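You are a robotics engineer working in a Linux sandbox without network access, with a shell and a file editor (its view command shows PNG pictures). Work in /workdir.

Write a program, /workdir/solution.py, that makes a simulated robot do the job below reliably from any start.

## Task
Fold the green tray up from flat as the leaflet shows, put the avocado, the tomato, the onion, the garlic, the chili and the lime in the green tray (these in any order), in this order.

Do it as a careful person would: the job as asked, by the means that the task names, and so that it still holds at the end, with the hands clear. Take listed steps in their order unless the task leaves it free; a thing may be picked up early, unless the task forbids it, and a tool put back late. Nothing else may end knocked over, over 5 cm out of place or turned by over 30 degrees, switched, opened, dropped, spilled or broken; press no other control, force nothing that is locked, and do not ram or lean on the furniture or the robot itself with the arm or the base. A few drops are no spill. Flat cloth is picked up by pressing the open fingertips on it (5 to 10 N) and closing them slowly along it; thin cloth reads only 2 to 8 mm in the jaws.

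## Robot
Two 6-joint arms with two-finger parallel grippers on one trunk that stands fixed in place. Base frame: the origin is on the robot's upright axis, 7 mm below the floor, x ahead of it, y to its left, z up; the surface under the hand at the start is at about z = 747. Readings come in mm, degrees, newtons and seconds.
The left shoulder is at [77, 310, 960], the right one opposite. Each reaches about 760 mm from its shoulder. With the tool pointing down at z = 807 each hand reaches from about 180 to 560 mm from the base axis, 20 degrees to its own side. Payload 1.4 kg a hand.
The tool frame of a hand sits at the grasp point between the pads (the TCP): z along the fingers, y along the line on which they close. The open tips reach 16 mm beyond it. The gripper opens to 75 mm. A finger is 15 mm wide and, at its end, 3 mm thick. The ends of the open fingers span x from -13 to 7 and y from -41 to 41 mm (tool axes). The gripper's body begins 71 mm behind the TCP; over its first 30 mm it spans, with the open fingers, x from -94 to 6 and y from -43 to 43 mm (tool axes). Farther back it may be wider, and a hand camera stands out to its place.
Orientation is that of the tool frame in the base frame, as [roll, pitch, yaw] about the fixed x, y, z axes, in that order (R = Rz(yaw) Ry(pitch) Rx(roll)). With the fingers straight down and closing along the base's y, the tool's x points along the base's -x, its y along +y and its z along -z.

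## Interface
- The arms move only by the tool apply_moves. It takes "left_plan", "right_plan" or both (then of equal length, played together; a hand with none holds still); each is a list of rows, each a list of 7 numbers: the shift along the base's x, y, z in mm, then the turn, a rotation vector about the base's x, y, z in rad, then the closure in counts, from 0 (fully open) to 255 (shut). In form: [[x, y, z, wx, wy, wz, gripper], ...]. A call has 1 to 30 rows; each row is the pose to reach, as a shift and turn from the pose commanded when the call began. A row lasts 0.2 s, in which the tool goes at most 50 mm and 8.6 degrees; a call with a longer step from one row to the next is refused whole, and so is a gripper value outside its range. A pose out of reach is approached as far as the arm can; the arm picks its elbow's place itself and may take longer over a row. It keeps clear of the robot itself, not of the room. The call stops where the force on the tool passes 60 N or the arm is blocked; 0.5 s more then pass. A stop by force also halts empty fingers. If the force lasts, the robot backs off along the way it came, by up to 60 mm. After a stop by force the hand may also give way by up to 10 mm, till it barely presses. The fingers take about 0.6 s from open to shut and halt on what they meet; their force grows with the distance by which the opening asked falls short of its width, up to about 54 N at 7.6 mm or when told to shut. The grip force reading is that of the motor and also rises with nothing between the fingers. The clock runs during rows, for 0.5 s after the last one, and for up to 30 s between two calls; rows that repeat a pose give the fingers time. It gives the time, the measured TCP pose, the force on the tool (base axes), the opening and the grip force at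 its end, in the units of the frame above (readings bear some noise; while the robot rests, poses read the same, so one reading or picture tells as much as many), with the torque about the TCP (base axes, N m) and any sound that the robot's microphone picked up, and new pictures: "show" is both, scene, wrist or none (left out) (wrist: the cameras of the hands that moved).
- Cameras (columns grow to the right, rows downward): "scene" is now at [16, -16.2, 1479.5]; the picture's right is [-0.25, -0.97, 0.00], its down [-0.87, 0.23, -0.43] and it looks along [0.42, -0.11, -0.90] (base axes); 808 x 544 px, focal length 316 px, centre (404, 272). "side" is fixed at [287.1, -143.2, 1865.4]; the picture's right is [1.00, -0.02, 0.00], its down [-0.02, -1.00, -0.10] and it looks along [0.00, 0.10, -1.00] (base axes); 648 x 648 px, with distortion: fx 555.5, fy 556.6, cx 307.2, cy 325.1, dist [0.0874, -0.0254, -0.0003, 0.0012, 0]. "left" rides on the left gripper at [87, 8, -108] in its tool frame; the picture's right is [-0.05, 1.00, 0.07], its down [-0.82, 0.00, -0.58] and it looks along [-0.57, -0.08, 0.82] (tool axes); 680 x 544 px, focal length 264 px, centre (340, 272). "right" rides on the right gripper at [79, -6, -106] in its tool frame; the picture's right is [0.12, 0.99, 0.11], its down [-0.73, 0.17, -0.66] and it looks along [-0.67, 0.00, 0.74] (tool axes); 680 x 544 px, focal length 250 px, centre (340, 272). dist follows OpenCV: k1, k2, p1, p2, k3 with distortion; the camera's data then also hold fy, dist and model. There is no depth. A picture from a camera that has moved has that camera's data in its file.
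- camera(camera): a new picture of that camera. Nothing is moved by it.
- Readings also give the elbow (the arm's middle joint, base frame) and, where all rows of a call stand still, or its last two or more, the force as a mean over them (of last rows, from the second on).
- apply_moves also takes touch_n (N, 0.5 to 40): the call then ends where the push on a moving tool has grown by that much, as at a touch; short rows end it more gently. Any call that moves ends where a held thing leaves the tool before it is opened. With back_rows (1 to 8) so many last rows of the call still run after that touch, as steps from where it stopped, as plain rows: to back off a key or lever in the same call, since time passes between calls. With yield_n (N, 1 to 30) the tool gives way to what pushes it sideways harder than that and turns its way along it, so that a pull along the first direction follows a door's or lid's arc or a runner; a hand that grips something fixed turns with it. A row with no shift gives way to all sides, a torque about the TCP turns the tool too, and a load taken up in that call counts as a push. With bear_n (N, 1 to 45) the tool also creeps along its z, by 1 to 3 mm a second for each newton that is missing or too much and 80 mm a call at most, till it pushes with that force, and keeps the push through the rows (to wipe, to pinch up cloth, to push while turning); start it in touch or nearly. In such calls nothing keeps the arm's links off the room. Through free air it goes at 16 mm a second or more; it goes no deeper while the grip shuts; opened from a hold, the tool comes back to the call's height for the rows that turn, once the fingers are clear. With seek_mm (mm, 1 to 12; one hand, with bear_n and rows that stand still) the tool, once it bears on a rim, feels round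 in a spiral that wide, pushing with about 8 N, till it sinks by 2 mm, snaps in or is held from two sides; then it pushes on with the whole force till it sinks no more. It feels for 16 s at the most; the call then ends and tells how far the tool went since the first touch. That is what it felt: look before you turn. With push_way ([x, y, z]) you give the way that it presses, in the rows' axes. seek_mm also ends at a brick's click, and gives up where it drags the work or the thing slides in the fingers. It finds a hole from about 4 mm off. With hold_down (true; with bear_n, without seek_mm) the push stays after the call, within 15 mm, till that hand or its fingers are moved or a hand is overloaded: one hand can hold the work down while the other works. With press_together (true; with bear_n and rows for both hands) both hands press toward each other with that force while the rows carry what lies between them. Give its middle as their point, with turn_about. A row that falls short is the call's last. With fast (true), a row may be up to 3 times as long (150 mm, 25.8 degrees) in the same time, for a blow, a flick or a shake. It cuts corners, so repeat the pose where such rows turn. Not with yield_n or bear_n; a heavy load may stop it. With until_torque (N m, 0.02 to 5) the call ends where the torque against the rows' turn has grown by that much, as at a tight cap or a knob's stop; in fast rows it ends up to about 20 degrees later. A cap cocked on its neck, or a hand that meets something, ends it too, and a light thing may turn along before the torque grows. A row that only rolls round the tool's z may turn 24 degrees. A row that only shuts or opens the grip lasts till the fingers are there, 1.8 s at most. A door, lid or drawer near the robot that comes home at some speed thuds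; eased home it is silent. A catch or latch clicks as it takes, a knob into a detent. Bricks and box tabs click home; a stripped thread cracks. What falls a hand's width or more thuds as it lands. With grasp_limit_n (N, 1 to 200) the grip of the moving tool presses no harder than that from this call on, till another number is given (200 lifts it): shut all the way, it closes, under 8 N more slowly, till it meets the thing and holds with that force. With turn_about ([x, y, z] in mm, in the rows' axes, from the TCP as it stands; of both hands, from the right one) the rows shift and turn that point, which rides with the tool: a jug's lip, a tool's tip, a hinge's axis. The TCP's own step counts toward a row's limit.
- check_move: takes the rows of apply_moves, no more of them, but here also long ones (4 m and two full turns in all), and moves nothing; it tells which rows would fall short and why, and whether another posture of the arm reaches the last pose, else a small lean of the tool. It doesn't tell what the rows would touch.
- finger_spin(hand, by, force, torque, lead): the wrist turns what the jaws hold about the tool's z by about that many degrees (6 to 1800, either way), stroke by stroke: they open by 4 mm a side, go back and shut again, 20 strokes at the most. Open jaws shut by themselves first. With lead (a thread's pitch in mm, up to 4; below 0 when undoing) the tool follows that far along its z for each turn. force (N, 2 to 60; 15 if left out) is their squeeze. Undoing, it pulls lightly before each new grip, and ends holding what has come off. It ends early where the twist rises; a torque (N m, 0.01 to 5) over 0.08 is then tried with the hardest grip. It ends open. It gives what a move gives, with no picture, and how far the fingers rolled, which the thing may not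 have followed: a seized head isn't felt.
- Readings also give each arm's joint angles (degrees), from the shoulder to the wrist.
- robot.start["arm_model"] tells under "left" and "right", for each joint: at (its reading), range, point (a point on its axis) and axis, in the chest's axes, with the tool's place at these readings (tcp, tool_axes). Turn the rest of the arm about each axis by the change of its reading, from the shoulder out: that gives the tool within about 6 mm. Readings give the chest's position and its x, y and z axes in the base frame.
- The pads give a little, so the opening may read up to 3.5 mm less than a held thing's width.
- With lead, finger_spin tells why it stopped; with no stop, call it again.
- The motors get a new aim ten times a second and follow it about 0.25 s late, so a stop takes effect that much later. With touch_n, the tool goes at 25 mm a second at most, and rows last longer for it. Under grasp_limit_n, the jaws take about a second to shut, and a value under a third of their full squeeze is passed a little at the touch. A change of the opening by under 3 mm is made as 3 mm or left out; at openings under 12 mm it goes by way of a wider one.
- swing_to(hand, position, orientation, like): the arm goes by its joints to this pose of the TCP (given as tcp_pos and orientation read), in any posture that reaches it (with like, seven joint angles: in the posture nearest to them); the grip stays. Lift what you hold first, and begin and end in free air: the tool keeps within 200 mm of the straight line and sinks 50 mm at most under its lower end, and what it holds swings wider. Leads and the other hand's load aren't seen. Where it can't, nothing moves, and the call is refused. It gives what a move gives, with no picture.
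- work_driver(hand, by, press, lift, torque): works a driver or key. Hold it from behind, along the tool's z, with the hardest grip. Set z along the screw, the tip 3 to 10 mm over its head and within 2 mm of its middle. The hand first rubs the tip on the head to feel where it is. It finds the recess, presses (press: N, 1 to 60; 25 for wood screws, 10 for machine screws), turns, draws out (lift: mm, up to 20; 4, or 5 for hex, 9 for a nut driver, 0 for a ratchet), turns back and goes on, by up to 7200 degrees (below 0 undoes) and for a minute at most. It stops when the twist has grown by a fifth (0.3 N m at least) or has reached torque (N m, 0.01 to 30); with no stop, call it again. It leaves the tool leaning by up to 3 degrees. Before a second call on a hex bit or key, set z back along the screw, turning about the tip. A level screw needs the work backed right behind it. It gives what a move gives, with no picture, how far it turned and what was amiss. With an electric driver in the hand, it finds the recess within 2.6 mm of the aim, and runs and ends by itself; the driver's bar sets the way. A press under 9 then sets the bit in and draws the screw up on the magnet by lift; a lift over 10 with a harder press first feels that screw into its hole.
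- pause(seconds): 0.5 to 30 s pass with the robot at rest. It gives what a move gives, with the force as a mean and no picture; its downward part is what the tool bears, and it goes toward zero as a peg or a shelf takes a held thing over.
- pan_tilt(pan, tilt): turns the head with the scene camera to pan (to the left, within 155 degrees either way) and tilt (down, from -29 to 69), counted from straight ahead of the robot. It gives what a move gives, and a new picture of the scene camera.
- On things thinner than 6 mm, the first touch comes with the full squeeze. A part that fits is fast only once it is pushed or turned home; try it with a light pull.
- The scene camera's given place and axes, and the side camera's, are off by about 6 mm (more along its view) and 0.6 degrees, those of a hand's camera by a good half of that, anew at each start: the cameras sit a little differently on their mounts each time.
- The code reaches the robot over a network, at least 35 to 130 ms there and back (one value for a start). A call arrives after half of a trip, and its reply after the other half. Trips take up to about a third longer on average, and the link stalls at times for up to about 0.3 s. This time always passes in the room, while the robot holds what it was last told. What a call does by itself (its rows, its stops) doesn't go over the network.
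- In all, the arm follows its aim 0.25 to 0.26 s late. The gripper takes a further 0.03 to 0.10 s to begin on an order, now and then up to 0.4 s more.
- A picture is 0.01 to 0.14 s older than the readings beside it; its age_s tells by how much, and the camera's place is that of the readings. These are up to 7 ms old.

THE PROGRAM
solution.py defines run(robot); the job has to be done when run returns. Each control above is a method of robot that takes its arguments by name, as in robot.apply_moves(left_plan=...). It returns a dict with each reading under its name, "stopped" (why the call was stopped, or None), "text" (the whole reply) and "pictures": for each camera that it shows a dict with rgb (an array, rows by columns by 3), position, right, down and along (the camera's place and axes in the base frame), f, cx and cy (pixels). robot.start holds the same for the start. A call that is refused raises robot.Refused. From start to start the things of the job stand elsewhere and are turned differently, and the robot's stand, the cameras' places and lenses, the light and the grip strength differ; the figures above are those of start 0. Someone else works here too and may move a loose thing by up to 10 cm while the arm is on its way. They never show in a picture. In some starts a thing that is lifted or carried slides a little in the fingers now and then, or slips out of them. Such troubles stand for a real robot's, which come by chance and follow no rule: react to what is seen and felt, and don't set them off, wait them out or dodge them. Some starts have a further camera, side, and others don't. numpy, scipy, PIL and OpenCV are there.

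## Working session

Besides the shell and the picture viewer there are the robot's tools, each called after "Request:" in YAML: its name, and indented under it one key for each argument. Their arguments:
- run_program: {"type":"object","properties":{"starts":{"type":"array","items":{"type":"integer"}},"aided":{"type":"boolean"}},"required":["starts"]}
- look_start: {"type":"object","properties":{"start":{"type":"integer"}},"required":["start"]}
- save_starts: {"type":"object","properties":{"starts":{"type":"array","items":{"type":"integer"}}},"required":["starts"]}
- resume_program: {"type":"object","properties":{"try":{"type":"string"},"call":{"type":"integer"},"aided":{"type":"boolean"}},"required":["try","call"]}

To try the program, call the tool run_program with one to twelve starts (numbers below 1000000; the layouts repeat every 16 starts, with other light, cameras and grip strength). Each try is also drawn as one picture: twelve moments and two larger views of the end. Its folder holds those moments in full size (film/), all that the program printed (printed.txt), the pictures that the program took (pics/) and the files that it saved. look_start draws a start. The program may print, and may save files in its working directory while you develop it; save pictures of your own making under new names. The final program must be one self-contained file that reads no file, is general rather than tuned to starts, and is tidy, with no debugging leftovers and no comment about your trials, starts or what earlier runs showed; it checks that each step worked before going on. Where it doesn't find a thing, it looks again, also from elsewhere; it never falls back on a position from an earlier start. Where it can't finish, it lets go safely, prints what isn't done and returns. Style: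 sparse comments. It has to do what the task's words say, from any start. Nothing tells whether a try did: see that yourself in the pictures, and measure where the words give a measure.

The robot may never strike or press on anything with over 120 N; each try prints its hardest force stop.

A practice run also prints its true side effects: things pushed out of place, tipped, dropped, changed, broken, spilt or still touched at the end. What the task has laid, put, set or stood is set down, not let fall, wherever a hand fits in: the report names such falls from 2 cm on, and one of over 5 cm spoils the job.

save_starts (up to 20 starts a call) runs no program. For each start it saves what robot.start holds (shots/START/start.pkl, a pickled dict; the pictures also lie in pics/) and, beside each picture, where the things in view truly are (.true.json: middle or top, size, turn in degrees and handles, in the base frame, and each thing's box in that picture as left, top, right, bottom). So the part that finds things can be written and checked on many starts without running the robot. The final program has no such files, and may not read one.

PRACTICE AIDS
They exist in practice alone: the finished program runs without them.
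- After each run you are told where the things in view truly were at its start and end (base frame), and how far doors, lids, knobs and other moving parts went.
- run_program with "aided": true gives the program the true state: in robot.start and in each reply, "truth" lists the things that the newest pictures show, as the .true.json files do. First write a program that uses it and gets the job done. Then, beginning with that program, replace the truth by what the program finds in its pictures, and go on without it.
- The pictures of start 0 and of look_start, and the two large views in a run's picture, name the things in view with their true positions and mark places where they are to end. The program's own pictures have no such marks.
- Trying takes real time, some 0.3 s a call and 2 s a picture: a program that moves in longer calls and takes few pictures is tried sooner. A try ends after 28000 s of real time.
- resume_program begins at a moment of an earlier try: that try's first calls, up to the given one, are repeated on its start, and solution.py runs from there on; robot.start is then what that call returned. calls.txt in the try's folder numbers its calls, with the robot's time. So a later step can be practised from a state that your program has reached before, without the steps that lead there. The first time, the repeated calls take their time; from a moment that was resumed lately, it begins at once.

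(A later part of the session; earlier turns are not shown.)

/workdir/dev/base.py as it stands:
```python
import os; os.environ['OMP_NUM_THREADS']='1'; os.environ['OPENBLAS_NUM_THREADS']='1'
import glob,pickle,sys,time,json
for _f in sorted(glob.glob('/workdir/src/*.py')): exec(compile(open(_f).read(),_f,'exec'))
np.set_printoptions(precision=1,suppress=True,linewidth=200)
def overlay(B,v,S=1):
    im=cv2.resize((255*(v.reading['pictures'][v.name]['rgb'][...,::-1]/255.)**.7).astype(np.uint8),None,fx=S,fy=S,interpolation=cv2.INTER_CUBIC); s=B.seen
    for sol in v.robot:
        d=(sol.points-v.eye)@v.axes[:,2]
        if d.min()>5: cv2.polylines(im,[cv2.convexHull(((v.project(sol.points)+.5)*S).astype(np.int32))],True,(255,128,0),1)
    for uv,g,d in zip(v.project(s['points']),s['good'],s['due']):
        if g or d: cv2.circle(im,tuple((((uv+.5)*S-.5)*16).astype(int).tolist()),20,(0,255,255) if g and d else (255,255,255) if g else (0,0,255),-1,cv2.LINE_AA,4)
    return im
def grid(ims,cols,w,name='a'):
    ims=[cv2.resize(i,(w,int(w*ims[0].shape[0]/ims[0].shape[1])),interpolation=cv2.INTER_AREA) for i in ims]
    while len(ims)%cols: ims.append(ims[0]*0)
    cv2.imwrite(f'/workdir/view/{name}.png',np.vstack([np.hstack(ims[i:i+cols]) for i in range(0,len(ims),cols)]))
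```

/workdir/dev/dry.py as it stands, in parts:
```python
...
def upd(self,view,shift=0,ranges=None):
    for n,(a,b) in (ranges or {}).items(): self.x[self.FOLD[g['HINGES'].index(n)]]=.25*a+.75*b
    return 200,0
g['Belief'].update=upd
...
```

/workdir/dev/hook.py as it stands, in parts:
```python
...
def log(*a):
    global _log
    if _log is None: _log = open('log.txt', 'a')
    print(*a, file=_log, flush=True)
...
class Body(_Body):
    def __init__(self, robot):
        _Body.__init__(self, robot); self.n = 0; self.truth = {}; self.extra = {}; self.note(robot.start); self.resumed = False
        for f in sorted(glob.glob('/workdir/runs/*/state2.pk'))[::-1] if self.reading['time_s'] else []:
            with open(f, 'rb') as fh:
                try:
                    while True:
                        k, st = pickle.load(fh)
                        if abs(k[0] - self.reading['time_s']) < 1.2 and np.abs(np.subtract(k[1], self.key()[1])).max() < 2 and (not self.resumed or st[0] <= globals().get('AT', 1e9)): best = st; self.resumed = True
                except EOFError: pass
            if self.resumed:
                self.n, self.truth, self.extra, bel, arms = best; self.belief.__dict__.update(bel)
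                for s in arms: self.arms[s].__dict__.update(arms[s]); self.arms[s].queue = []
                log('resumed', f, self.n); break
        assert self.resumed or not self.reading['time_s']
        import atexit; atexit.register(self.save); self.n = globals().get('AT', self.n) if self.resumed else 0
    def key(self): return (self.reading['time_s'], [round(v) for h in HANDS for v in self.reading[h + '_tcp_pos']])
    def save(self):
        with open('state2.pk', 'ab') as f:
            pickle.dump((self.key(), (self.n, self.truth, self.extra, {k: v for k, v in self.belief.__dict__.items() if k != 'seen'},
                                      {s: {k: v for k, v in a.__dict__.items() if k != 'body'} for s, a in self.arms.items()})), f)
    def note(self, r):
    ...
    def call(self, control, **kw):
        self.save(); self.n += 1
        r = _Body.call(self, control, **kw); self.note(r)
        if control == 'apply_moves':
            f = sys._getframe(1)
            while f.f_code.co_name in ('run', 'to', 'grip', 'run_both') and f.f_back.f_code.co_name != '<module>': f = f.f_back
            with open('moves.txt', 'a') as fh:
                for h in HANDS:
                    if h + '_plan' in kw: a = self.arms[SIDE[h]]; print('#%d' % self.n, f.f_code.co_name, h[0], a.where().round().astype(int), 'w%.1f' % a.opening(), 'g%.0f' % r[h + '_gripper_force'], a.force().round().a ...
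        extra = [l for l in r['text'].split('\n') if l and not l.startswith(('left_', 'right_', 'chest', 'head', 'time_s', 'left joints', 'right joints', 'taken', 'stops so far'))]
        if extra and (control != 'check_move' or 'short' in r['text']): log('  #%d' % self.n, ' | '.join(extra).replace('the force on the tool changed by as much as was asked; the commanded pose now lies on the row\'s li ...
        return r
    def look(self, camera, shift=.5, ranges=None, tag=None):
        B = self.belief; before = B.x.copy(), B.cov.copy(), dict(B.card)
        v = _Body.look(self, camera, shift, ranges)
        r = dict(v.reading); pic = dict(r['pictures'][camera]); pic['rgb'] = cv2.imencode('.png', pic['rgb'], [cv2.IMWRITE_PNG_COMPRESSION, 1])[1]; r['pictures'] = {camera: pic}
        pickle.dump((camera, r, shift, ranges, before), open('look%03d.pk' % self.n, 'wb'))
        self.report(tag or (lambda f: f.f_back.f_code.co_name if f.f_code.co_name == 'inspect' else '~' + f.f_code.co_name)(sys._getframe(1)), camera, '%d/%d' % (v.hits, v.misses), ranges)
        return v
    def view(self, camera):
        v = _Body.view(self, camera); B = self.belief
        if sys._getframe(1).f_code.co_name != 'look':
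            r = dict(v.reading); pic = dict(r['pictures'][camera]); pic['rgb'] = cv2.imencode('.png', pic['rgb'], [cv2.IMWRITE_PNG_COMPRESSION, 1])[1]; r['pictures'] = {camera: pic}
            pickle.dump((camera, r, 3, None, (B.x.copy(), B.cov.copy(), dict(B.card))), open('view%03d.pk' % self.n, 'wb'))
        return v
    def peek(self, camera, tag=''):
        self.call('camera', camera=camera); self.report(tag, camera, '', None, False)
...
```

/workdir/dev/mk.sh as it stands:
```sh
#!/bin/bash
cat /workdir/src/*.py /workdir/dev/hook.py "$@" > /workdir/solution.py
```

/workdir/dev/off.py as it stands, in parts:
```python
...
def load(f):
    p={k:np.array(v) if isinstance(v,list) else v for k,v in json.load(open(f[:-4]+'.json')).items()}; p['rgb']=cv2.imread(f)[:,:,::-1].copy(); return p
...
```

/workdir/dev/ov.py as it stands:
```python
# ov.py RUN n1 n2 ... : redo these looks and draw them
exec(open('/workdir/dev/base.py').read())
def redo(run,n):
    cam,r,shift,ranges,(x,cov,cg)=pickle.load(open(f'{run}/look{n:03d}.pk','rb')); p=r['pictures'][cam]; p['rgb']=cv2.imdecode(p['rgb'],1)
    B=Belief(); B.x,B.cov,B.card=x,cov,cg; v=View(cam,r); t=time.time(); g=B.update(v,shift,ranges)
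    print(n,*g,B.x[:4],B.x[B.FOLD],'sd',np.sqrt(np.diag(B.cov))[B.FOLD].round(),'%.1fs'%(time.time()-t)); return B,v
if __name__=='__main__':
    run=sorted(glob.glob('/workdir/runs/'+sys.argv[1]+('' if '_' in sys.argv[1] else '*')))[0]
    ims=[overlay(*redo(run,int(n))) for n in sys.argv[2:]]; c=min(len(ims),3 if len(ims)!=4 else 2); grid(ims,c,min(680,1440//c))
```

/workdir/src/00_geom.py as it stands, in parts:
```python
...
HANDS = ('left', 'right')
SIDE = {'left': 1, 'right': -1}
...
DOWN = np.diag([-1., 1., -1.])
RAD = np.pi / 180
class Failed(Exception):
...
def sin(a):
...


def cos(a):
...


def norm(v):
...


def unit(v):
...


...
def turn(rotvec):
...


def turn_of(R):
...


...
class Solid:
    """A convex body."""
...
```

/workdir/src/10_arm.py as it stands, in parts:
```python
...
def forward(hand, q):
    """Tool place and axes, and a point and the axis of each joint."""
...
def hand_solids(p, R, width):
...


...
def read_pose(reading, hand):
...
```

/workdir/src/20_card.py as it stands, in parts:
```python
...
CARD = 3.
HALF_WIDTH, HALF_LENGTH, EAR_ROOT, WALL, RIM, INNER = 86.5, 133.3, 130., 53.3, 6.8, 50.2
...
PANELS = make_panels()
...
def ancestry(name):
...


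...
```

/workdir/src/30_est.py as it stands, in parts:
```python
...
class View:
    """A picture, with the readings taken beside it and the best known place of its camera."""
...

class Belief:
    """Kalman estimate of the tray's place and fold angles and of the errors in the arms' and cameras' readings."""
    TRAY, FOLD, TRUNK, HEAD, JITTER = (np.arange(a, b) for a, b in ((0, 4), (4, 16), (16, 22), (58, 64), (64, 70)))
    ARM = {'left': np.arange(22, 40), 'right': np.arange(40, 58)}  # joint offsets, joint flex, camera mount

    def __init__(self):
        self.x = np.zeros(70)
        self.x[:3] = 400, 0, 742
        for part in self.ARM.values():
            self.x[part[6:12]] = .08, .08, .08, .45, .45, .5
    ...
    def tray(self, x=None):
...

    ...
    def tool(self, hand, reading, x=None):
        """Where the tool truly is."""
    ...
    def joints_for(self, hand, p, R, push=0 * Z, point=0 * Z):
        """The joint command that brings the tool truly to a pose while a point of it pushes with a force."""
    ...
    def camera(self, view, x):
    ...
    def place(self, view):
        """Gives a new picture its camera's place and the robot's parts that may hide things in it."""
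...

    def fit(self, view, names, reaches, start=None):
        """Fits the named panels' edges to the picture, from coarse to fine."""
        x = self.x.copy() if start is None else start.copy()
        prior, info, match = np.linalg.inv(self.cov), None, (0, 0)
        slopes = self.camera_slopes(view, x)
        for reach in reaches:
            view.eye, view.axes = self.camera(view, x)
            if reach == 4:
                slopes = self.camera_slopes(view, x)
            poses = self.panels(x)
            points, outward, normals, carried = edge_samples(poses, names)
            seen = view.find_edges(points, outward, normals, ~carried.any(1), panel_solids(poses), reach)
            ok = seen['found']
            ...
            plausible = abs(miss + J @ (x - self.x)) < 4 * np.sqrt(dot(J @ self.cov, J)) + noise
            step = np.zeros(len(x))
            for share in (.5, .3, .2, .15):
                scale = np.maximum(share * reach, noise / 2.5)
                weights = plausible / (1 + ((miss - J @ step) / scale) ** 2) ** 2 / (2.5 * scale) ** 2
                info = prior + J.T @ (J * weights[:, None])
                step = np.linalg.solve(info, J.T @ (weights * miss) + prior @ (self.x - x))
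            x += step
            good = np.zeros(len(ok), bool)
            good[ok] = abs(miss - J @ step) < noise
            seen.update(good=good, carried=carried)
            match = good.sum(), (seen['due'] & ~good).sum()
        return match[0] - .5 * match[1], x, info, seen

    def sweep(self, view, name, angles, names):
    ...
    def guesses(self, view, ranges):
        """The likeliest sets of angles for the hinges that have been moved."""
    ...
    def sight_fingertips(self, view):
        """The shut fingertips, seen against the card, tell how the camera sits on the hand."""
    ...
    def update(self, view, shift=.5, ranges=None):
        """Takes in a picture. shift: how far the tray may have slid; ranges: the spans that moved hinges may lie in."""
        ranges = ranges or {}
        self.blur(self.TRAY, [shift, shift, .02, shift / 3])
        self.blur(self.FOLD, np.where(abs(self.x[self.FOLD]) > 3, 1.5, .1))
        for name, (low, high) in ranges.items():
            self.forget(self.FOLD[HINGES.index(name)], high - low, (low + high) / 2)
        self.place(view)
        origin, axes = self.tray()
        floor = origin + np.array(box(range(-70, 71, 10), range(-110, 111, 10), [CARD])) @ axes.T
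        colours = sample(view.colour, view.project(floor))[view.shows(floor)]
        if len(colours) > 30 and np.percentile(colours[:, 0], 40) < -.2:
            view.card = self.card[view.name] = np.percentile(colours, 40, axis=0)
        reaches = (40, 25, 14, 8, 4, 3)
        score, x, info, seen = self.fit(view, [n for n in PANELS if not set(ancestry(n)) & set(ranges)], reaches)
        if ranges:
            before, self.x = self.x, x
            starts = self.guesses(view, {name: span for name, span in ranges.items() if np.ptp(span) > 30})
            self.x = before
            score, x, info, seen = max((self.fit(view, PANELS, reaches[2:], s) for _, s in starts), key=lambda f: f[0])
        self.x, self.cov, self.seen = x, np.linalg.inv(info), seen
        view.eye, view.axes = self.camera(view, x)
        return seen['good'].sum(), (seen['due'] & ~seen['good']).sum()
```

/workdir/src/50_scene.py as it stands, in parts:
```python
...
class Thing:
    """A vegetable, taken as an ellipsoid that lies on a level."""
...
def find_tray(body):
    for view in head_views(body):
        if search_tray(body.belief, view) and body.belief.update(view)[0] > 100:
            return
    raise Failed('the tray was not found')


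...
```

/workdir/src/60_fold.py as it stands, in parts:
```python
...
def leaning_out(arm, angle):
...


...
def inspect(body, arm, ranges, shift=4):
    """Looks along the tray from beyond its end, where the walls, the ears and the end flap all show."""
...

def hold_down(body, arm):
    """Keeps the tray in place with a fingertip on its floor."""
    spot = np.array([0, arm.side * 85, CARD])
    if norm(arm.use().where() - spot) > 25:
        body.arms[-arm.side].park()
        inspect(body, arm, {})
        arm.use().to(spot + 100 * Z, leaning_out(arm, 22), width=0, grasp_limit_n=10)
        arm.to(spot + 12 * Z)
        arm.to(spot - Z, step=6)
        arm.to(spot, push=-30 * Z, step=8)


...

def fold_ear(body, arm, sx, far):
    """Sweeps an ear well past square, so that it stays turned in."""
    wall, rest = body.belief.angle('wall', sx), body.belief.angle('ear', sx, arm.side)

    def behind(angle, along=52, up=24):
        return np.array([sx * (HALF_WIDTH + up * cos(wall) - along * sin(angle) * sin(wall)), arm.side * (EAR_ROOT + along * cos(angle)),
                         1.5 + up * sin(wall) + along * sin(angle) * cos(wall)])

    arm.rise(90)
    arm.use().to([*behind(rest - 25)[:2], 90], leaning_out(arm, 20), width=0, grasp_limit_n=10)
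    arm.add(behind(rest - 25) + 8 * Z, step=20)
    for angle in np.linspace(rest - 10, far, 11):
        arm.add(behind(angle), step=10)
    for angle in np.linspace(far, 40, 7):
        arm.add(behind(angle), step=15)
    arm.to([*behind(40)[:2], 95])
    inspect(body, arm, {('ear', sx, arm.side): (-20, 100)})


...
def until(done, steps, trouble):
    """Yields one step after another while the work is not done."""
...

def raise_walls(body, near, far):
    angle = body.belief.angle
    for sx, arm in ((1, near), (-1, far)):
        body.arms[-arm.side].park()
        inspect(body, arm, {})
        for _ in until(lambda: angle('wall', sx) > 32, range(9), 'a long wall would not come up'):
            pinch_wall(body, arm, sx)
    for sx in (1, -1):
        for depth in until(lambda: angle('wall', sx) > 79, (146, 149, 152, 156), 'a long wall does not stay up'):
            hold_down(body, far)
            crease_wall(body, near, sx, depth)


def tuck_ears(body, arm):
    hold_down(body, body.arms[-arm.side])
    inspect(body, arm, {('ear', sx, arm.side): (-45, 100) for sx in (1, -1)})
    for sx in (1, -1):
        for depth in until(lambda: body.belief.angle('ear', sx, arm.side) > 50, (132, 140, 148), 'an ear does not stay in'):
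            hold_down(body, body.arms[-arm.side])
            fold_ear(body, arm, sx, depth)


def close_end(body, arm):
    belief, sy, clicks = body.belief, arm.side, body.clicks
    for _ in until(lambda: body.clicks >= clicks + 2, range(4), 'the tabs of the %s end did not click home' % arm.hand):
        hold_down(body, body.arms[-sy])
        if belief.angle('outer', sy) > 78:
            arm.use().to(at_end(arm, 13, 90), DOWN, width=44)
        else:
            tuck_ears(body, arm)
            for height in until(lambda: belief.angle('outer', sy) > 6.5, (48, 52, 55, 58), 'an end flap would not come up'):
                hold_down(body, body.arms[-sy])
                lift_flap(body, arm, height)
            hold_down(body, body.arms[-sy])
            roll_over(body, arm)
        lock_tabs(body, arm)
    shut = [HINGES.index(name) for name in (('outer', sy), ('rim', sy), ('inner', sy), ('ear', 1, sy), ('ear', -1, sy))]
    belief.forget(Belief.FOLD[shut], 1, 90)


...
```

```bash
cd /workdir && python3 dev/ov.py 058_start7 6 8 22 24 && head -30 runs/058_start7/log.txt; ls runs/058_start7 | head -50; cat runs/058_start7/pics/*left.json | head -60
```

```text
6 55 397 [517.5 -55.4 736.3  -3.8] [-0.  0.  0.  0.  0.  0.  0. -0.  0.  0.  0.  0.] sd [0. 0. 0. 0. 0. 0. 0. 0. 0. 0. 0. 0.] 0.2s
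8 102 324 [519.3 -53.5 734.3  -3.9] [-0. -0. -0.  0.  0.  0. -0. -0. -0.  0.  0.  0.] sd [0. 0. 0. 0. 0. 0. 0. 0. 0. 0. 0. 0.] 0.2s
22 78 337 [516.  -51.7 743.3  -4.1] [-0.  0. -0.  0. -0. -0.  0.  0. -0. -0. -0. -0.] sd [0. 0. 0. 0. 0. 0. 0. 0. 0. 0. 0. 0.] 0.1s
24 109 331 [515.5 -51.5 741.6  -4.2] [-0.   0.   0.  -0.  -0.  -0.   0.   0.  -0.  -0.1 -0.1 -0.1] sd [0. 0. 0. 0. 0. 0. 0. 0. 0. 0. 0. 0.] 0.1s
#6 ~calibrate l 55/397 T[518 -55 736  -4] tip[-82  85 122] w0 F[-3  2  0]
#8 ~calibrate l 102/324 T[519 -53 734  -4] tip[-82  21  72] w0 F[-1  1 -1]
#10 ~calibrate l 2/242 T[519 -54 734  -4] tip[-168  184   86] w0 F[ 4 -2 -2]
#12 ~calibrate l 72/137 T[520 -52 736  -4] tip[-83   0  73] w0 F[-4  2  0]
#14 ~calibrate l 69/248 T[518 -53 738  -4] tip[-81 109  80] w0 F[ 4 -4 -1]
#16 ~calibrate l 65/163 T[518 -54 738  -4] tip[-201  145   86] w0 F[ 3 -1  0]
#18 ~calibrate l 257/21 T[517 -51 743  -4] tip[-81  61  35] w0 F[-1  2  1]
#22 ~calibrate r 78/337 T[516 -52 743  -4] tip[-72 -78 115] w0 F[-4 -1  1]
#24 ~calibrate r 109/331 T[516 -51 742  -4] tip[-85 -19  70] w0 F[2 1 0]
#26 ~calibrate r 45/174 T[514 -51 743  -4] tip[-125 -152   79] w0 F[-3 -2  0]
#28 ~calibrate r 56/175 T[514 -52 743  -4] tip[-84  -1  70] w0 F[ 0 -1 -2]
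#30 ~calibrate r 81/281 T[514 -52 743  -4] tip[ -86 -109   81] w0 F[-2 -2  1]
#32 ~calibrate r 55/137 T[514 -51 744  -4] tip[-155  -93   77] w0 F[-2 -1  0]
#34 ~calibrate r 114/166 T[514 -51 744  -4] tip[-85 -60  41] w0 F[2 1 0]
#38 survey T [514. -52. 744.  -4.] off [17.  5.  3.]  edge295 g[-6  1] a[-1  2] t[-6 -3] o[-11   4] l[6 5] c[3 3]
  plan [514. -52.  -4.] [394. -42.  -4.] []
#46 ~slide_blank s 40/401 T[399 -44 744  -4]
#47 ~slide_blank l 22/361 T[400 -48 744  -3] tip[-54 227 103] w0 F[ 0  0 -2]
#48 ~slide_blank r 1/379 T[400 -48 744  -3] tip[ -59 -152  102] w0 F[ 0  0 -1]
#54 survey T [399. -47. 744.  -3.] off [-86.   5.   4.]  edge295 g[97 -1] a[101  -1] t[98 -6] o[92  1] l[108   2] c[105   1]
  plan [399. -47.  -3.] [391. -37.  -3.] []
#56 raise_walls r 20/376 T[399 -46 744  -3] tip[   2 -171  110] w0 F[0 0 1]
#62 raise_walls r 383/3 T[495 -46 746   3] tip[  -1 -172  112] w0 F[-5 -1  0]
#64 ~pinch_wall r 181/25 T[491 -47 747   3] tip[ 55 -88   8] w75 F[ 0 -1  2]
#73 pinch_wall r 322/22 B2(0) T[496 -50 747   4] tip[  -9 -169  108] w74 F[-2  0 -1]
#75 ~pinch_wall r 176/2 T[495 -51 748   4] tip[ 51 -88   6] w74 F[-3 -2  0]
#84 pinch_wall r 352/19 B2(0) T[497 -51 747   4] tip[  -6 -169  108] w75 F[0 0 0]
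#86 ~pinch_wall r 175/2 T[497 -51 748   4] tip[ 50 -89   6] w75 F[-2  0  1]
#95 pinch_wall r 352/20 B1(0) T[500 -53 747   4] tip[  -5 -169  109] w75 F[-2  1 -2]
#97 ~pinch_wall r 179/1 T[500 -53 747   4] tip[ 45 -88   6] w75 F[-3  0  1]
calls.txt
film
film.png
log.txt
look006.pk
look008.pk
look010.pk
look012.pk
look014.pk
look016.pk
look018.pk
look022.pk
look024.pk
look026.pk
look028.pk
look030.pk
look032.pk
look034.pk
look046.pk
look047.pk
look048.pk
look056.pk
look062.pk
look064.pk
look073.pk
look075.pk
look084.pk
look086.pk
look095.pk
look097.pk
look106.pk
look108.pk
look117.pk
look119.pk
look128.pk
look130.pk
look139.pk
look141.pk
look150.pk
look152.pk
look161.pk
moves.txt
pics
printed.txt
solution.py
state2.pk
view004.pk
view038.pk
view054.pk
view060.pk
{"position": [195.7, 444.0, 1086.8], "right": [0.1968, 0.9801, 0.0267], "down": [0.7431, -0.1669, 0.648], "along": [0.6396, -0.1076, -0.7612], "f": 257.8, "cx": 340.0, "cy": 272.0, "age_s": 0.02}{"position": [359.9, 43.6, 982.2], "right": [0.2061, 0.9785, 0.0056], "down": [0.7306, -0.1577, 0.6644], "along": [0.651, -0.1328, -0.7474], "f": 257.8, "cx": 340.0, "cy": 272.0, "age_s": 0.028}{"position": [319.4, 7.6, 890.6], "right": [0.2304, 0.9596, -0.1619], "down": [0.4891, 0.0295, 0.8717], "along": [0.8412, -0.28, -0.4625], "f": 257.8, "cx": 340.0, "cy": 272.0, "age_s": 0.034}{"position": [323.8, 137.1, 966.9], "right": [0.5335, 0.8411, 0.0897], "down": [0.79, -0.5333, 0.3024], "along": [0.3022, -0.0905, -0.9489], "f": 257.8, "cx": 340.0, "cy": 272.0, "age_s": 0.046}{"position": [383.0, 63.1, 896.4], "right": [0.8675, 0.4498, -0.2125], "down": [0.3884, -0.3454, 0.8544], "along": [0.3109, -0.8237, -0.4744], "f": 257.8, "cx": 340.0, "cy": 272.0, "age_s": 0.047}{"position": [418.8, 107.8, 954.8], "right": [0.9729, -0.2114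, 0.0931], "down": [-0.231, -0.895, 0.3817], "along": [0.0026, -0.3929, -0.9196], "f": 257.8, "cx": 340.0, "cy": 272.0, "age_s": 0.045}{"position": [371.4, 188.7, 940.7], "right": [0.8792, -0.167, -0.4463], "down": [0.1743, -0.759, 0.6273], "along": [-0.4435, -0.6293, -0.6382], "f": 257.8, "cx": 340.0, "cy": 272.0, "age_s": 0.05}{"position": [430.8, 133.9, 869.3], "right": [0.9835, -0.1773, 0.0341], "down": [-0.1194, -0.4967, 0.8597], "along": [-0.1355, -0.8497, -0.5097], "f": 257.8, "cx": 340.0, "cy": 272.0, "age_s": 0.046}{"position": [276.1, 182.1, 974.1], "right": [0.191, 0.9814, 0.019], "down": [0.7789, -0.1633, 0.6055], "along": [0.5974, -0.1009, -0.7956], "f": 257.8, "cx": 340.0, "cy": 272.0, "age_s": 0.051}{"position": [453.9, 405.6, 946.1], "right": [0.1572, 0.9755, 0.1543], "down": [0.4743, -0.2116, 0.8545], "along": [0.8662, -0.0611, -0.496], "f": 257.8, "cx": 340.0, "cy": 272.0, "age_s": 0.051}{"position": [441.3, 293.7, 973.8], "right": [0.1839, 0.9818, 0.0463], "down": [0.6136, -0.1514, 0.775], "along": [0.7679, -0.1141, -0.6302], "f": 257.8, "cx": 340.0, "cy": 272.0, "age_s": 0.038}{"position": [389.7, 293.6, 993.2], "right": [0.1849, 0.9827, 0.0057], "down": [0.7742, -0.1492, 0.6152], "along": [0.6053, -0.1093, -0.7884], "f": 257.8, "cx": 340.0, "cy": 272.0, "age_s": 0.039}
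```

View /workdir/view/a.png

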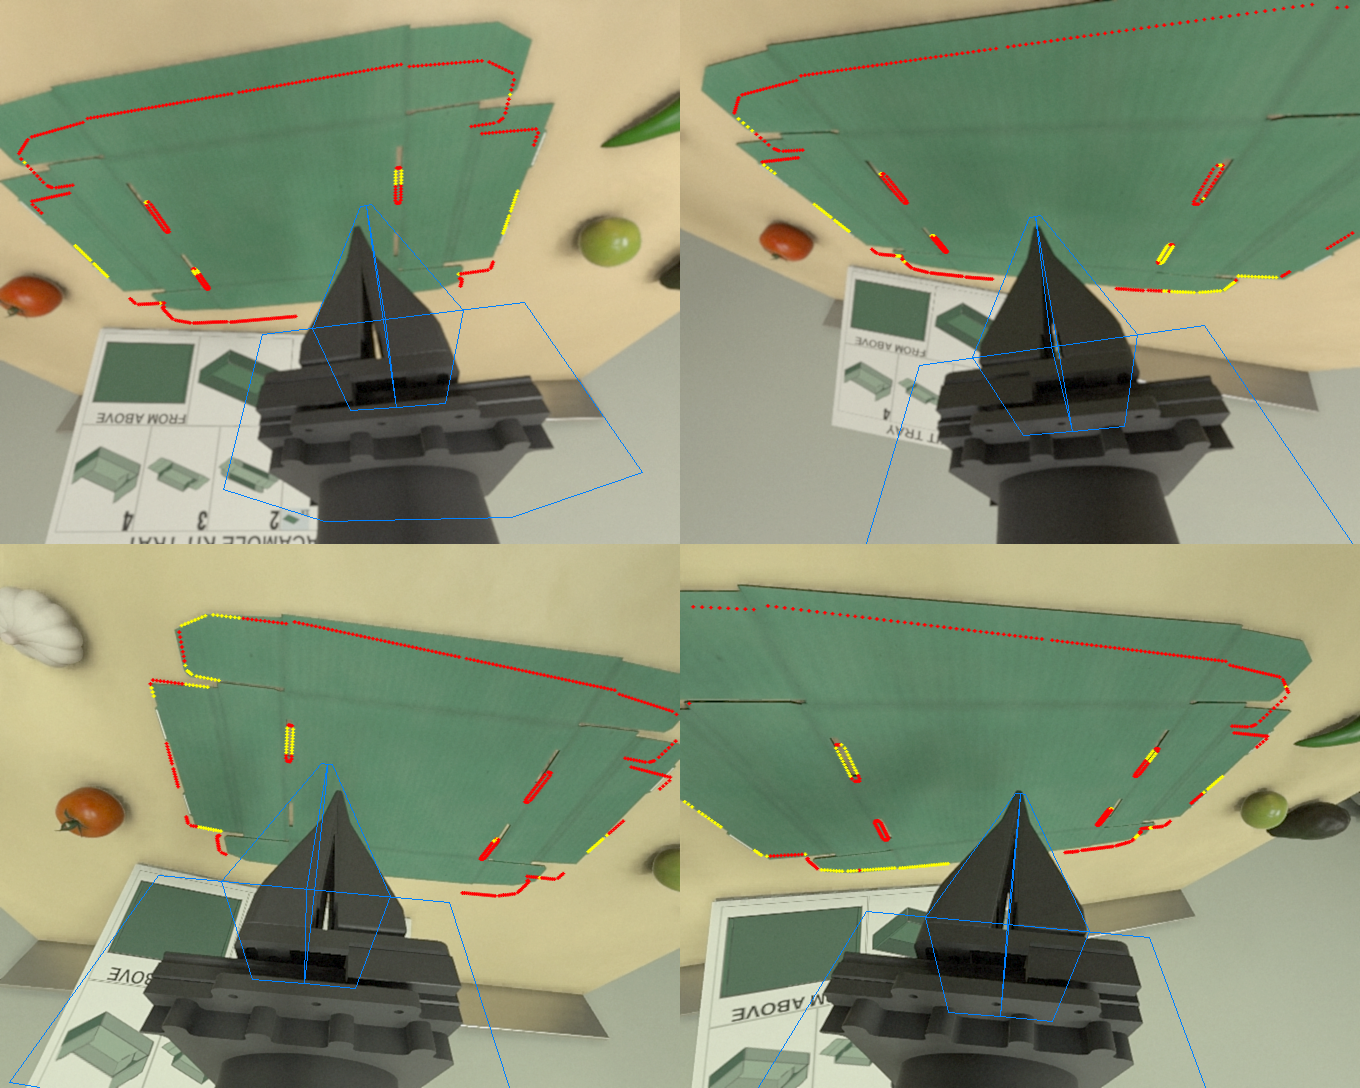

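```bash
cd /workdir && python3 - <<'EOF'
import re
p='src/30_est.py'; s=open(p).read()
old=s[s.index("        reaches = (40, 25, 14, 8, 4, 3)\n"):]
new='''        reaches, still = (40, 25, 14, 8, 4, 3), [n for n in PANELS if not set(ancestry(n)) & set(ranges)]
        fits = []
        for offset in itertools.product((0, 22, -22), repeat=2):
            fits.append(self.fit(view, still, reaches, self.x + np.pad(offset, (0, len(self.x) - 2))))
            if fits[-1].hits > max(60, 4 * fits[-1].misses):
                break
        best = max(fits)
        if ranges:
            before, self.x = self.x, best.x
            starts = self.guesses(view, {name: span for name, span in ranges.items() if np.ptp(span) > 30})
            self.x = before
            best = max(self.fit(view, PANELS, reaches[2:], start) for _, start in starts)
        view.match, view.fits = best, best.hits > max(60, 1.5 * best.misses)
        if view.fits:
            self.x, self.cov = best.x, np.linalg.inv(best.info)
        view.eye, view.axes = self.camera(view, self.x)
        return view.fits

'''
s=s.replace(old,new)
s=s.replace('''    def fit(self, view, names, reaches, start=None):
        """Fits the named panels' edges to the picture, from coarse to fine."""
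        x = self.x.copy() if start is None else start.copy()
        prior, info, match = np.linalg.inv(self.cov), None, (0, 0)
''','''    def fit(self, view, names, reaches, start):
        """Fits the named panels' edges to the picture, from coarse to fine."""
        x, prior = start.copy(), np.linalg.inv(self.cov)
''')
s=s.replace('''            good = np.zeros(len(ok), bool)
            good[ok] = abs(miss - J @ step) < noise
            seen.update(good=good, carried=carried)
            match = good.sum(), (seen['due'] & ~good).sum()
        return match[0] - .5 * match[1], x, info, seen
''','''        ok[ok] = abs(miss - J @ step) < noise
        return Match(x, info, seen)
''')
s=s.replace('''class Belief:
''','''class Match:
    """How well a state accounts for the edges in a picture."""

    def __init__(self, x, info, edges):
        self.x, self.info, self.edges = x, info, edges
        self.hits, self.misses = edges['found'].sum(), (edges['due'] & ~edges['found']).sum()

    def __gt__(self, other):
        return self.hits - self.misses / 2 > other.hits - other.misses / 2


class Belief:
''')
s=s.replace("        ok[ok] = abs(miss - J @ step) < noise\n","        seen['found'][np.flatnonzero(ok)] = abs(miss - J @ step) < noise\n")
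open(p,'w').write(s)
p='dev/base.py'; s=open(p).read()
s=s.replace("s=B.seen","s=v.match.edges").replace("s['good']","s['found']")
s=s.replace("    for sol in v.robot:\n","    for sol in [b for h in HANDS for b in hand_solids(*B.tool(h,v.reading),v.reading[h+'_grip_width'])[:4]]:\n")
open(p,'w').write(s)
p='dev/ov.py'; s=open(p).read()
s=s.replace("print(n,*g,","print(n,v.match.hits,v.match.misses,")
open(p,'w').write(s)
p='src/50_scene.py'; s=open(p).read()
s=s.replace("body.belief.update(view)[0] > 100","body.belief.update(view)")
open(p,'w').write(s)
EOF
cat > dev/chain.py <<'EOF'
# chain.py RUN n0 n1 : redo all looks from n0 to n1 as a chain
exec(open('/workdir/dev/base.py').read())
run=sorted(glob.glob('/workdir/runs/'+sys.argv[1]+('' if '_' in sys.argv[1] else '*')))[0]; B=None
for f in sorted(glob.glob(run+'/look*.pk')):
    n=int(f[-6:-3])
    if not int(sys.argv[2])<=n<=int(sys.argv[3]): continue
    cam,r,shift,ranges,(x,cov,cg)=pickle.load(open(f,'rb')); p=r['pictures'][cam]; p['rgb']=cv2.imdecode(p['rgb'],1)
    if B is None: B=Belief(); B.x,B.cov,B.card=x,cov,cg; print(x[:4],np.sqrt(np.diag(cov))[:4])
    v=View(cam,r); t=time.time(); g=B.update(v,shift,ranges); tips=B.sight_fingertips(v) if shift<.1 else ''
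    print(n,g,v.match.hits,v.match.misses,B.x[:4],tips,'%.1fs'%(time.time()-t))
print('trunk',B.x[B.TRUNK],'head',B.x[B.HEAD]); print(B.x[B.ARM['left']]); print(B.x[B.ARM['right']])
EOF
python3 dev/chain.py 058_start7 0 36; python3 dev/chain.py 058_start16 0 36 | tail -5
```

```text
[515.6 -55.5 737.3  -3.8] [7.  8.8 7.7 0.7]
6 True 428 16 [517.2 -56.3 739.   -3.8] True 0.3s
8 True 369 30 [514.3 -58.8 745.7  -3.7] True 0.2s
10 True 264 6 [514.2 -60.4 745.6  -3.6] False 0.1s
12 True 194 36 [514.1 -60.  745.2  -3.6] True 0.1s
14 True 319 1 [513.9 -59.6 745.   -3.6] True 0.1s
16 True 170 11 [514.  -59.7 744.1  -3.6] False 0.1s
18 True 261 22 [513.8 -59.8 743.5  -3.6] True 0.2s
22 True 407 5 [509.8 -60.7 742.9  -3.8] True 0.2s
24 True 424 17 [508.6 -60.6 745.1  -3.8] True 0.2s
26 True 203 3 [508.3 -60.6 745.4  -3.8] True 0.2s
28 True 232 6 [508.3 -60.4 745.3  -3.8] True 0.2s
30 True 354 3 [508.  -60.3 745.5  -3.8] True 0.2s
32 True 158 8 [507.9 -60.6 745.4  -3.8] False 0.1s
34 True 261 34 [507.7 -60.6 745.2  -3.9] True 0.1s
trunk [ 1.2  0.6 -1.  -0.1 -1.   0.7] head [  1.9   4.1 -14.    1.7   0.4   0. ]
[ 1.4 -0.4 -0.9 -2.6  1.2  1.5  0.1  0.1  0.1  0.4  0.5  0.5  2.2  1.1  1.1  0.4 -0.2  0. ]
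[-1.4 -0.4 -0.3 -0.2  0.1  2.1  0.1  0.1  0.1  0.5  0.5  0.5 -1.1  1.6  1.  -0.  -0.  -0.1]
32 True 213 2 [369.6 -16.3 751.6   5. ] True 0.1s
34 True 300 1 [369.6 -16.2 751.3   5. ] True 0.1s
trunk [ 2.2  1.6 -1.3 -0.1 -1.1 -2.2] head [  6.1   6.6 -17.    1.3  -0.1  -0.6]
[-3.3  0.3 -0.3  3.7 -2.9  0.8  0.1  0.1  0.1  0.5  0.5  0.5  4.3 -0.5  4.3  0.  -0.   0. ]
[ 2.5 -1.2  0.3 -2.6 -0.5 -3.9  0.1  0.1  0.1  0.5  0.5  0.5  3.5 -3.  -0.9 -0.3 -0.  -0. ]
```

```bash
cd /workdir && cat > src/40_motion.py <<'EOF'
# ---------------------------------------------------------------- moving

OPEN = 75.
TIP = np.array([.5, 0, 16.])
WORLD = 0 * Z, np.eye(3)
Row = namedtuple('Row', 'p R width push step')


class Arm:
    """Moves a point of the tool through waypoints, which are given in a frame and inherit what they leave out."""

    def __init__(self, body, hand):
        self.body, self.hand, self.side = body, hand, SIDE[hand]
        self.command, self.width, self.adrift = Row(*read_pose(body.reading, hand), OPEN, 0 * Z, 40.), OPEN, False
        self.frame, self.point, self.R, self.queue, self.stance = WORLD, TIP, DOWN, [], None
        self.sideways = turn(-90 * self.side * Z) @ DOWN

    @property
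    def other(self):
        return self.body.arms[-self.side]

    def opening(self):
        return self.body.reading[self.hand + '_grip_width']

    def force(self):
        return self.body.reading[self.hand + '_wrist_force'] @ self.frame[1]

    def tool(self):
        return self.body.belief.tool(self.hand, self.body.reading)

    def where(self):
        (p, R), (origin, axes) = self.tool(), self.frame
        return (p + R @ self.point - origin) @ axes

    def use(self, frame=None):
        """Takes waypoints in this frame from now on; by default that of the tray as it now stands."""
        frame = frame or self.body.belief.tray()
        self.frame, self.R, self.point = frame, frame[1].T @ self.frame[1] @ self.R, TIP
        return self

    def joints(self, at, R, point=TIP, push=0 * Z):
        origin, axes = self.frame
        return self.body.belief.joints_for(self.hand, origin + axes @ (at - R @ point), axes @ R, axes @ push, point)

    def row(self, at, R, push, step=40.):
        return Row(*forward(self.hand, self.joints(at, R, self.point, push)[0])[:2], self.width, self.frame[1] @ push, step)

    def reaching(self, at, R=DOWN):
        """The orientation R, leant away from the shoulder as far as it takes to reach a point in the room."""
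        away = np.array([at[0] - 60, at[1] - 300 * self.side, 0])
        return turn(np.clip((norm(away) - 435) / 4, 0, 55) * np.cross(unit(away), Z)) @ R

    def add(self, at, R=None, point=None, push=0 * Z, width=None, step=40.):
        self.R = self.R if R is None else R
        self.point = self.point if point is None else point
        self.width = self.width if width is None else width
        self.stance = None
        self.queue.append(self.row(at, self.R, push, step))

    def to(self, at, R=None, point=None, push=0 * Z, width=None, step=40., **options):
        self.add(at, R, point, push, width, step)
        return self.run(**options)

    def brace(self, at, press):
        """Presses on a spot, and from now on answers every sideways push of the other hand with an equal one."""
        self.to(at, push=-press * Z, step=8)
        self.stance = at, press

    def answer(self, push):
        at, press = self.stance
        return self.row(at, self.R, -.85 * (push * [1, 1, 0]) @ self.frame[1] - press * Z)

    def grip(self, width, force):
        self.width = width
        self.queue.append(self.command._replace(width=width))
        self.run(grasp_limit_n=force)
        return self.opening()

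    def rows(self):
        rows = [self.command]
        for end in self.queue:
            start = rows[-1]
            spin = turn_of(end.R @ start.R.T)
            need = norm(end.p - start.p) / end.step, norm(spin) / np.clip(end.step / 2.5, 2, 8), norm((end.push - start.push)[:2]) / 3
            for t in np.linspace(0, 1, 2 + int(max(need) - 1e-6))[1:]:
                rows.append(end._replace(p=start.p + t * (end.p - start.p), R=turn(t * spin) @ start.R,
                                         push=start.push + t * (end.push - start.push)))
        return rows[1:]

    def run(self, **options):
        """Plays the waypoints. Returns whether a touch that was asked for ended them."""
        while self.queue:
            rows = self.rows()
            plans, self.queue = {self: rows[:30]}, rows[30:]
            if self.other.stance and any(row.push[:2].any() for row in [self.command] + rows[:30]):
                plans[self.other] = [self.other.answer(row.push) for row in rows[:30]]
            reply = self.body.play(plans, **options)
            if 'held thing left' in reply['text']:
                row = re.search(r'stopped in row (\d+)', reply['text'])
                self.queue = rows[min(int(row[1]) if row else 30, len(rows)) - 1:]
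            elif reply['stopped']:
                self.queue = []
                if 'touch_n' not in options:
                    raise Failed('the %s arm was stopped: %s' % (self.hand, reply['stopped']))
                return True
        return False

    def rise(self, height):
        """Goes straight up till the fingertips are at least that high over the table."""
        self.use(WORLD)
        at, level = self.where(), self.body.belief.tray()[0][2] + height
        if at[2] < level - 5:
            self.to([at[0], at[1], level])
        if self.adrift:
            self.command, self.adrift = Row(*read_pose(self.body.reading, self.hand), *self.command[2:]), False

    def park(self):
        self.rise(130)
        rest = np.array([300, 470 * self.side, self.body.belief.tray()[0][2] + 210])
        if norm(self.where() - rest) > 15:
            self.to(rest, DOWN)


class Body:
    def __init__(self, robot):
        self.robot, self.reading, self.belief = robot, robot.start, Belief()
        self.arms = {SIDE[hand]: Arm(self, hand) for hand in HANDS}
        self.clicks, self.leaflet, self.table_edge, self.things = 0, None, None, {}

    def call(self, control, **arguments):
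        reply = getattr(self.robot, control)(**arguments)
        if 'time_s' in reply:
            self.reading = reply
        self.clicks += sum(line.count('click') for line in reply['text'].splitlines() if line.startswith('heard'))
        return reply

    def play(self, plans, **options):
        for arm, rows in plans.items():
            options[arm.hand + '_plan'] = [[*(row.p - arm.command.p), *(turn_of(row.R @ arm.command.R.T) * RAD),
                                            255 * (1 - row.width / OPEN)] for row in rows]
        reply = self.call('apply_moves', **options)
        for arm, rows in plans.items():
            arm.command = rows[-1]
            arm.adrift |= bool(reply['stopped']) or 'out of reach' in reply['text']
            if reply['stopped']:
                arm.command, arm.stance = Row(*read_pose(reply, arm.hand), *rows[-1][2:]), None
        return reply

    def run_both(self):
        """Plays both arms' waypoints together, one to a row."""
        plans = {arm: arm.queue for arm in self.arms.values()}
        for arm in plans:
            arm.queue = []
        for i in range(0, max(map(len, plans.values())), 30):
            if stop := self.play({arm: rows[i:i + 30] for arm, rows in plans.items()})['stopped']:
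                raise Failed('the arms were stopped: %s' % stop)

    def park(self):
        for arm in sorted(self.arms.values(), key=lambda a: -a.tool()[0][2]):
            arm.park()

    def view(self, camera):
        return self.belief.place(View(camera, {**self.reading, **self.call('camera', camera=camera)}))

    def look(self, camera, shift=.5, ranges=None):
        view = self.view(camera)
        self.belief.update(view, shift, ranges)
        return view


EOF
python3 - <<'EOF'
p='/workdir/src/00_geom.py'; s=open(p).read()
s=s.replace("import re\n","import re\nfrom collections import namedtuple\n")
open(p,'w').write(s)
p='/workdir/src/60_fold.py'; s=open(p).read()
a=s.index("def hold_down"); b=s.index("def fold_ear")
s=s[:a]+'''def hold_down(body, arm, x, y, roll=0):
    """Keeps the tray in place with a fingertip on its floor."""
    spot = np.array([x, y, CARD])
    if not arm.stance or norm(np.subtract(arm.stance[0], spot)) > 1 or norm(arm.frame[0] - body.belief.tray()[0]) > 20:
        arm.other.park()
        inspect(body, arm, {})
        R = turn(roll * Y) @ leaning_out(arm, 22)
        arm.use().to(spot + 100 * Z, R, width=0, grasp_limit_n=10)
        arm.to(spot + 12 * Z)
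        arm.to(spot - Z, step=6)
        arm.brace(spot, 30)


def wall_line(body, arm, sx):
    """Where along a long wall the hands work, one behind the other."""
    return np.clip(arm.side * (125 if sx > 0 else 40) - body.belief.x[1], -100, 100)


def lift_wall(body, arm, sx, y, squeeze):
    """Lifts a long wall by the hold of a finger's pad on its edge, till it keeps a bend."""
    pad, rest = TIP + 18 * sx * arm.sideways[0, 1] * Y, max(body.belief.angle('wall', sx), 0)

    def edge(angle, gap=0, drop=0):
        return np.array([sx * (HALF_WIDTH + WALL * cos(angle) + gap), y, WALL * sin(angle) - drop])

    drop = min(WALL * sin(rest), 8)
    arm.rise(85)
    arm.use().to(edge(rest, 10, -80), turn(10 * sx * Y) @ arm.sideways, pad, width=36)
    arm.to(edge(rest, 10, -20))
    body.look(arm.hand, 1)
    arm.use().to(edge(rest, 7, -8), point=pad)
    arm.to(edge(rest, 7, drop + 2), step=5)
    arm.to(edge(rest, 0, drop + 1), push=-sx * squeeze * X, step=8)
    for angle in np.linspace(rest + 10, 70, 7):
        arm.add(edge(angle, 0, drop), push=np.array([-sx * (squeeze - angle / 20), 0, 4 * cos(angle)]), step=3)
        arm.run(); body.peek(arm.hand, 'lift%d' % angle)
    arm.to(edge(95, 0, drop + 6), push=-6 * sx * X, step=5); body.peek(arm.hand, 'top')
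    arm.add(edge(60, 4, drop), step=10)
    arm.to(edge(45, 14, -10), step=10)
    inspect(body, arm, {('wall', sx): (0, 85)}, 6)


def crease_wall(body, arm, sx, y, far):
    """Folds a started wall far over and holds it there, so that it springs back to nearly upright."""
    rest = body.belief.angle('wall', sx)

    def behind(angle):
        return np.array([sx * (HALF_WIDTH + 42 * cos(angle) + 5 * sin(angle)), y, 1.5 + 42 * sin(angle) - 3 * cos(angle)])

    def under_edge(angle, gap):
        return np.array([sx * (HALF_WIDTH + WALL * cos(angle) + gap), y, WALL * sin(angle) - 14])

    def rolled(angle):
        return turn(sx * np.clip((angle - 80) / 3, 0, 20) * Y) @ leaning_out(arm, 15 * (sx > 0))

    arm.rise(85)
    arm.use().to([*under_edge(rest, 14)[:2], 85], rolled(0), width=0, grasp_limit_n=10)
    arm.add(under_edge(rest, 14), step=20)
    for angle in np.arange(rest, 80, 10):
        arm.add(under_edge(angle, 5), push=-4 * sx * X, step=8)
    for angle in np.linspace(90, far, 7):
        arm.add(behind(angle), rolled(angle), push=8 * np.array([-sx * sin(angle), 0, cos(angle)]), step=10)
    arm.to(behind(far), push=np.array([-sx * 8, 0, -20]), step=8); body.peek(arm.hand, 'far')
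    arm.to(behind(far - 6), push=np.array([-sx * 5, 0, -8]), step=8)
    body.call('pause', seconds=10)
    for angle in np.linspace(far - 6, 60, 6):
        arm.add(behind(angle), rolled(angle), step=15)
    arm.to(behind(60) + 50 * Z)
    inspect(body, arm, {('wall', sx): (10, 110), ('ear', sx, arm.side): (-45, 5), ('ear', sx, -arm.side): (-20, 0)})


'''+s[b:]
a=s.index("def raise_walls"); b=s.index("def tuck_ears")
s=s[:a]+'''def raise_wall(body, arm, sx):
    angle, y = body.belief.angle, wall_line(body, arm, sx)
    for squeeze in until(lambda: angle('wall', sx) > 32, (10, 13, 16, 13, 16, 19), 'a long wall would not come up'):
        hold_down(body, arm.other, -30 * sx, y, -15 * sx)
        lift_wall(body, arm, sx, y, squeeze)
    for depth in until(lambda: angle('wall', sx) > 79, (146, 149, 152, 156), 'a long wall does not stay up'):
        hold_down(body, arm.other, -30 * sx, y, -15 * sx)
        crease_wall(body, arm, sx, y, depth)


'''+s[b:]
s=s.replace("    raise_walls(body, near, far)\n","    raise_wall(body, near, 1)\n    raise_wall(body, near, -1)\n")
s=s.replace("hold_down(body, body.arms[-arm.side])","hold_down(body, arm.other, 0, -85 * arm.side)").replace("hold_down(body, body.arms[-sy])","hold_down(body, arm.other, 0, -85 * sy)")
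open(p,'w').write(s)
p='/workdir/dev/hook.py'; s=open(p).read()
s=s.replace("'%d/%d' % (v.hits, v.misses)","'%d/%d' % (v.match.hits, v.match.misses)")
s=s.replace("for s in arms: self.arms[s].__dict__.update(arms[s]); self.arms[s].queue = []","""for s in arms:
                    a = self.arms[s]; a.__dict__.update(arms[s]); a.queue = []; a.command = Row(*a.command) if len(a.command) > 2 else Row(*a.command, a.width, 0 * Z, 40.)
                k = self.extra.get('body')
                if k: self.clicks, self.table_edge = k[0], k[2]; self.leaflet = k[1] and Solid(*k[1]); self.things = {n: Thing(n, *v) for n, v in k[3].items()}""")
s=s.replace("        with open('state2.pk', 'ab') as f:\n","        self.extra['body'] = self.clicks, self.leaflet and (self.leaflet.points, self.leaflet.planes), self.table_edge, {n: ([*t.centre[:2], t.yaw, *t.radii[:2]], t.centre[2] - t.radii[2]) for n, t in self.things.items()}\n        with open('state2.pk', 'ab') as f:\n")
s=s.replace("{k: v for k, v in a.__dict__.items() if k != 'body'}","{k: tuple(v) if k == 'command' else v for k, v in a.__dict__.items() if k not in ('body', 'queue')}")
s=s.replace("('run', 'to', 'grip', 'run_both')","('run', 'to', 'grip', 'run_both', 'play', 'brace')")
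open(p,'w').write(s)
EOF
grep -n "" runs/058_start16/calls.txt | sed -n 50,58p | cut -c1-100
```

```text
50:50 73.6 s apply_moves
51:51 76.0 s apply_moves
52:52 77.1 s pan_tilt
53:53 77.3 s camera
54:54 82.0 s apply_moves
55:55 82.2 s camera
56:56 84.3 s apply_moves
57:57 84.4 s camera
58:58 85.9 s apply_moves
```

```bash
cd /workdir && cat > dev/e33.py <<'EOF'
AT=53
def run(robot):
    body=Body(robot)
    origin, axes = body.belief.tray()
    near, far = sorted(body.arms.values(), key=lambda a: norm((origin + axes @ [140, 90 * a.side, 0])[:2] - [60, 300 * a.side]))
    try:
        raise_wall(body, near, 1); raise_wall(body, near, -1)
    except Failed as e: log('FAILED',e); print(e)
EOF
dev/mk.sh dev/e33.py; sed -i 's/    return 200,0/    view.fits=True; view.match=type("M",(),dict(hits=200,misses=0)); return True/' dev/dry.py; python3 dev/dry.py 0 1
```

```text
dry ok
```

Request:
resume_program:
  try: "058_start16"
  call: 53
  aided: true

```text
start 16: the program ran to its end; ended at 237 s after 162 calls; force stops 0; side effects: kit tray is still touched; picture: runs/059_start16/film.png
truly, at the start (base frame, mm): green tray middle [370.0, -15.0, 748.0], turned -85.0 degrees; avocado middle [597.0, 242.0, 775.0], turned 74.0 degrees; green tray inside top [374.0, -14.0, 750.0], turned -85.0 degrees; tomato middle [350.0, -342.0, 767.0], turned -90.0 degrees; onion middle [455.0, -477.0, 772.0], turned -125.0 degrees; garlic middle [223.0, -307.0, 768.0], turned -151.0 degrees; chili middle [387.0, 342.0, 758.0], turned -102.0 degrees; lime middle [492.0, 311.0, 770.0], turned 25.0 degrees; green tray right front ear middle [272.0, -192.0, 748.0], turned to 0.0 degrees (shut 90.0, open 0.0); green tray right outer wall middle [383.0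, -174.0, 748.0], turned to 0.0 degrees (shut 90.0, open 0.0); green tray right wall top middle [385.0, -204.0, 748.0], turned to 0.0 degrees (shut 90.0, open 0.0); green tray front wall middle [257.0, -24.0, 748.0], turned to 0.0 degrees (shut 90.0, open 0.0); green tray right inner wall middle [388.0, -233.0, 748.0], turned to 0.0 degrees (shut 90.0, open 0.0); green tray right back ear middle [495.0, -174.0, 748.0], turned to 0.0 degrees (shut 90.0, open 0.0); green tray back wall middle [482.0, -5.0, 748.0], turned to 0.0 degrees (shut 90.0, open 0.0); green tray left inner wall middle [352.0, 204.0, 748.0], turned to 0.0 degrees (shut 90.0, open 0.0)
truly, at the end (base frame, mm): green tray middle [374.0, -37.0, 748.0], turned -100.0 degrees; avocado middle [597.0, 242.0, 775.0], turned 74.0 degrees; green tray inside top [378.0, -37.0, 750.0], turned -100.0 degrees; tomato middle [350.0, -342.0, 767.0], turned -90.0 degrees; onion middle [455.0, -477.0, 772.0], turned -125.0 degrees; garlic middle [223.0, -307.0, 768.0], turned -151.0 degrees; chili middle [387.0, 342.0, 758.0], turned -102.0 degrees; lime middle [492.0, 311.0, 770.0], turned 25.0 degrees; green tray right outer wall middle [347.0, -194.0, 748.0], turned to 0.0 degrees (shut 90.0, open 0.0); green tray right wall top middle [342.0, -224.0, 748.0], turned to -0.1 degrees (shut 90.0, open 0.0); green tray right front ear middle [236.0, -185.0, 748.0], turned to 0.0 degrees (shut 90.0, open 0.0); green tray front wall middle [263.0, -18.0, 748.0], turned to 0.0 degrees (shut 90.0, open 0.0); green tray right inner wall middle [337.0, -253.0, 748.0], turned to 0.0 degrees (shut 90.0, open 0.0); green tray right back ear middle [456.0, -222.0, 748.0], turned to 0.1 degrees (shut 90.0, open 0.0); green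 tray back wall middle [486.0, -56.0, 748.0], turned to 0.0 degrees (shut 90.0, open 0.0); green tray left outer wall middle [401.0, 121.0, 749.0], turned to 0.3 degrees (shut 90.0, open 0.0)
truly, parts that move: green tray right front ear turns from 90 (shut) to 0 (open) degrees: 0 at the start, 0 to 0.1 on the way, 0 at the end; green tray right outer wall turns from 90 (shut) to 0 (open) degrees: 0 at the start, 0 to 0 on the way, 0 at the end; green tray right wall top turns from 90 (shut) to 0 (open) degrees: 0 at the start, -0.1 to 0 on the way, -0.1 at the end; green tray front wall turns from 90 (shut) to 0 (open) degrees: 0 at the start, 0 to 0 on the way, 0 at the end; green tray right inner wall turns from 90 (shut) to 0 (open) degrees: 0 at the start, 0 to 0 on the way, 0 at the end; green tray right back ear turns from 90 (shut) to 0 (open) degrees: 0 at the start, 0 to 0.1 on the way, 0.1 at the end; green tray back wall turns from 90 (shut) to 0 (open) degrees: 0 at the start, 0 to 0 on the way, 0 at the end; green tray left inner wall turns from 90 (shut) to 0 (open) degrees: 0 at the start, 0 to 0 on the way, 0 at the end
a long wall would not come up
```

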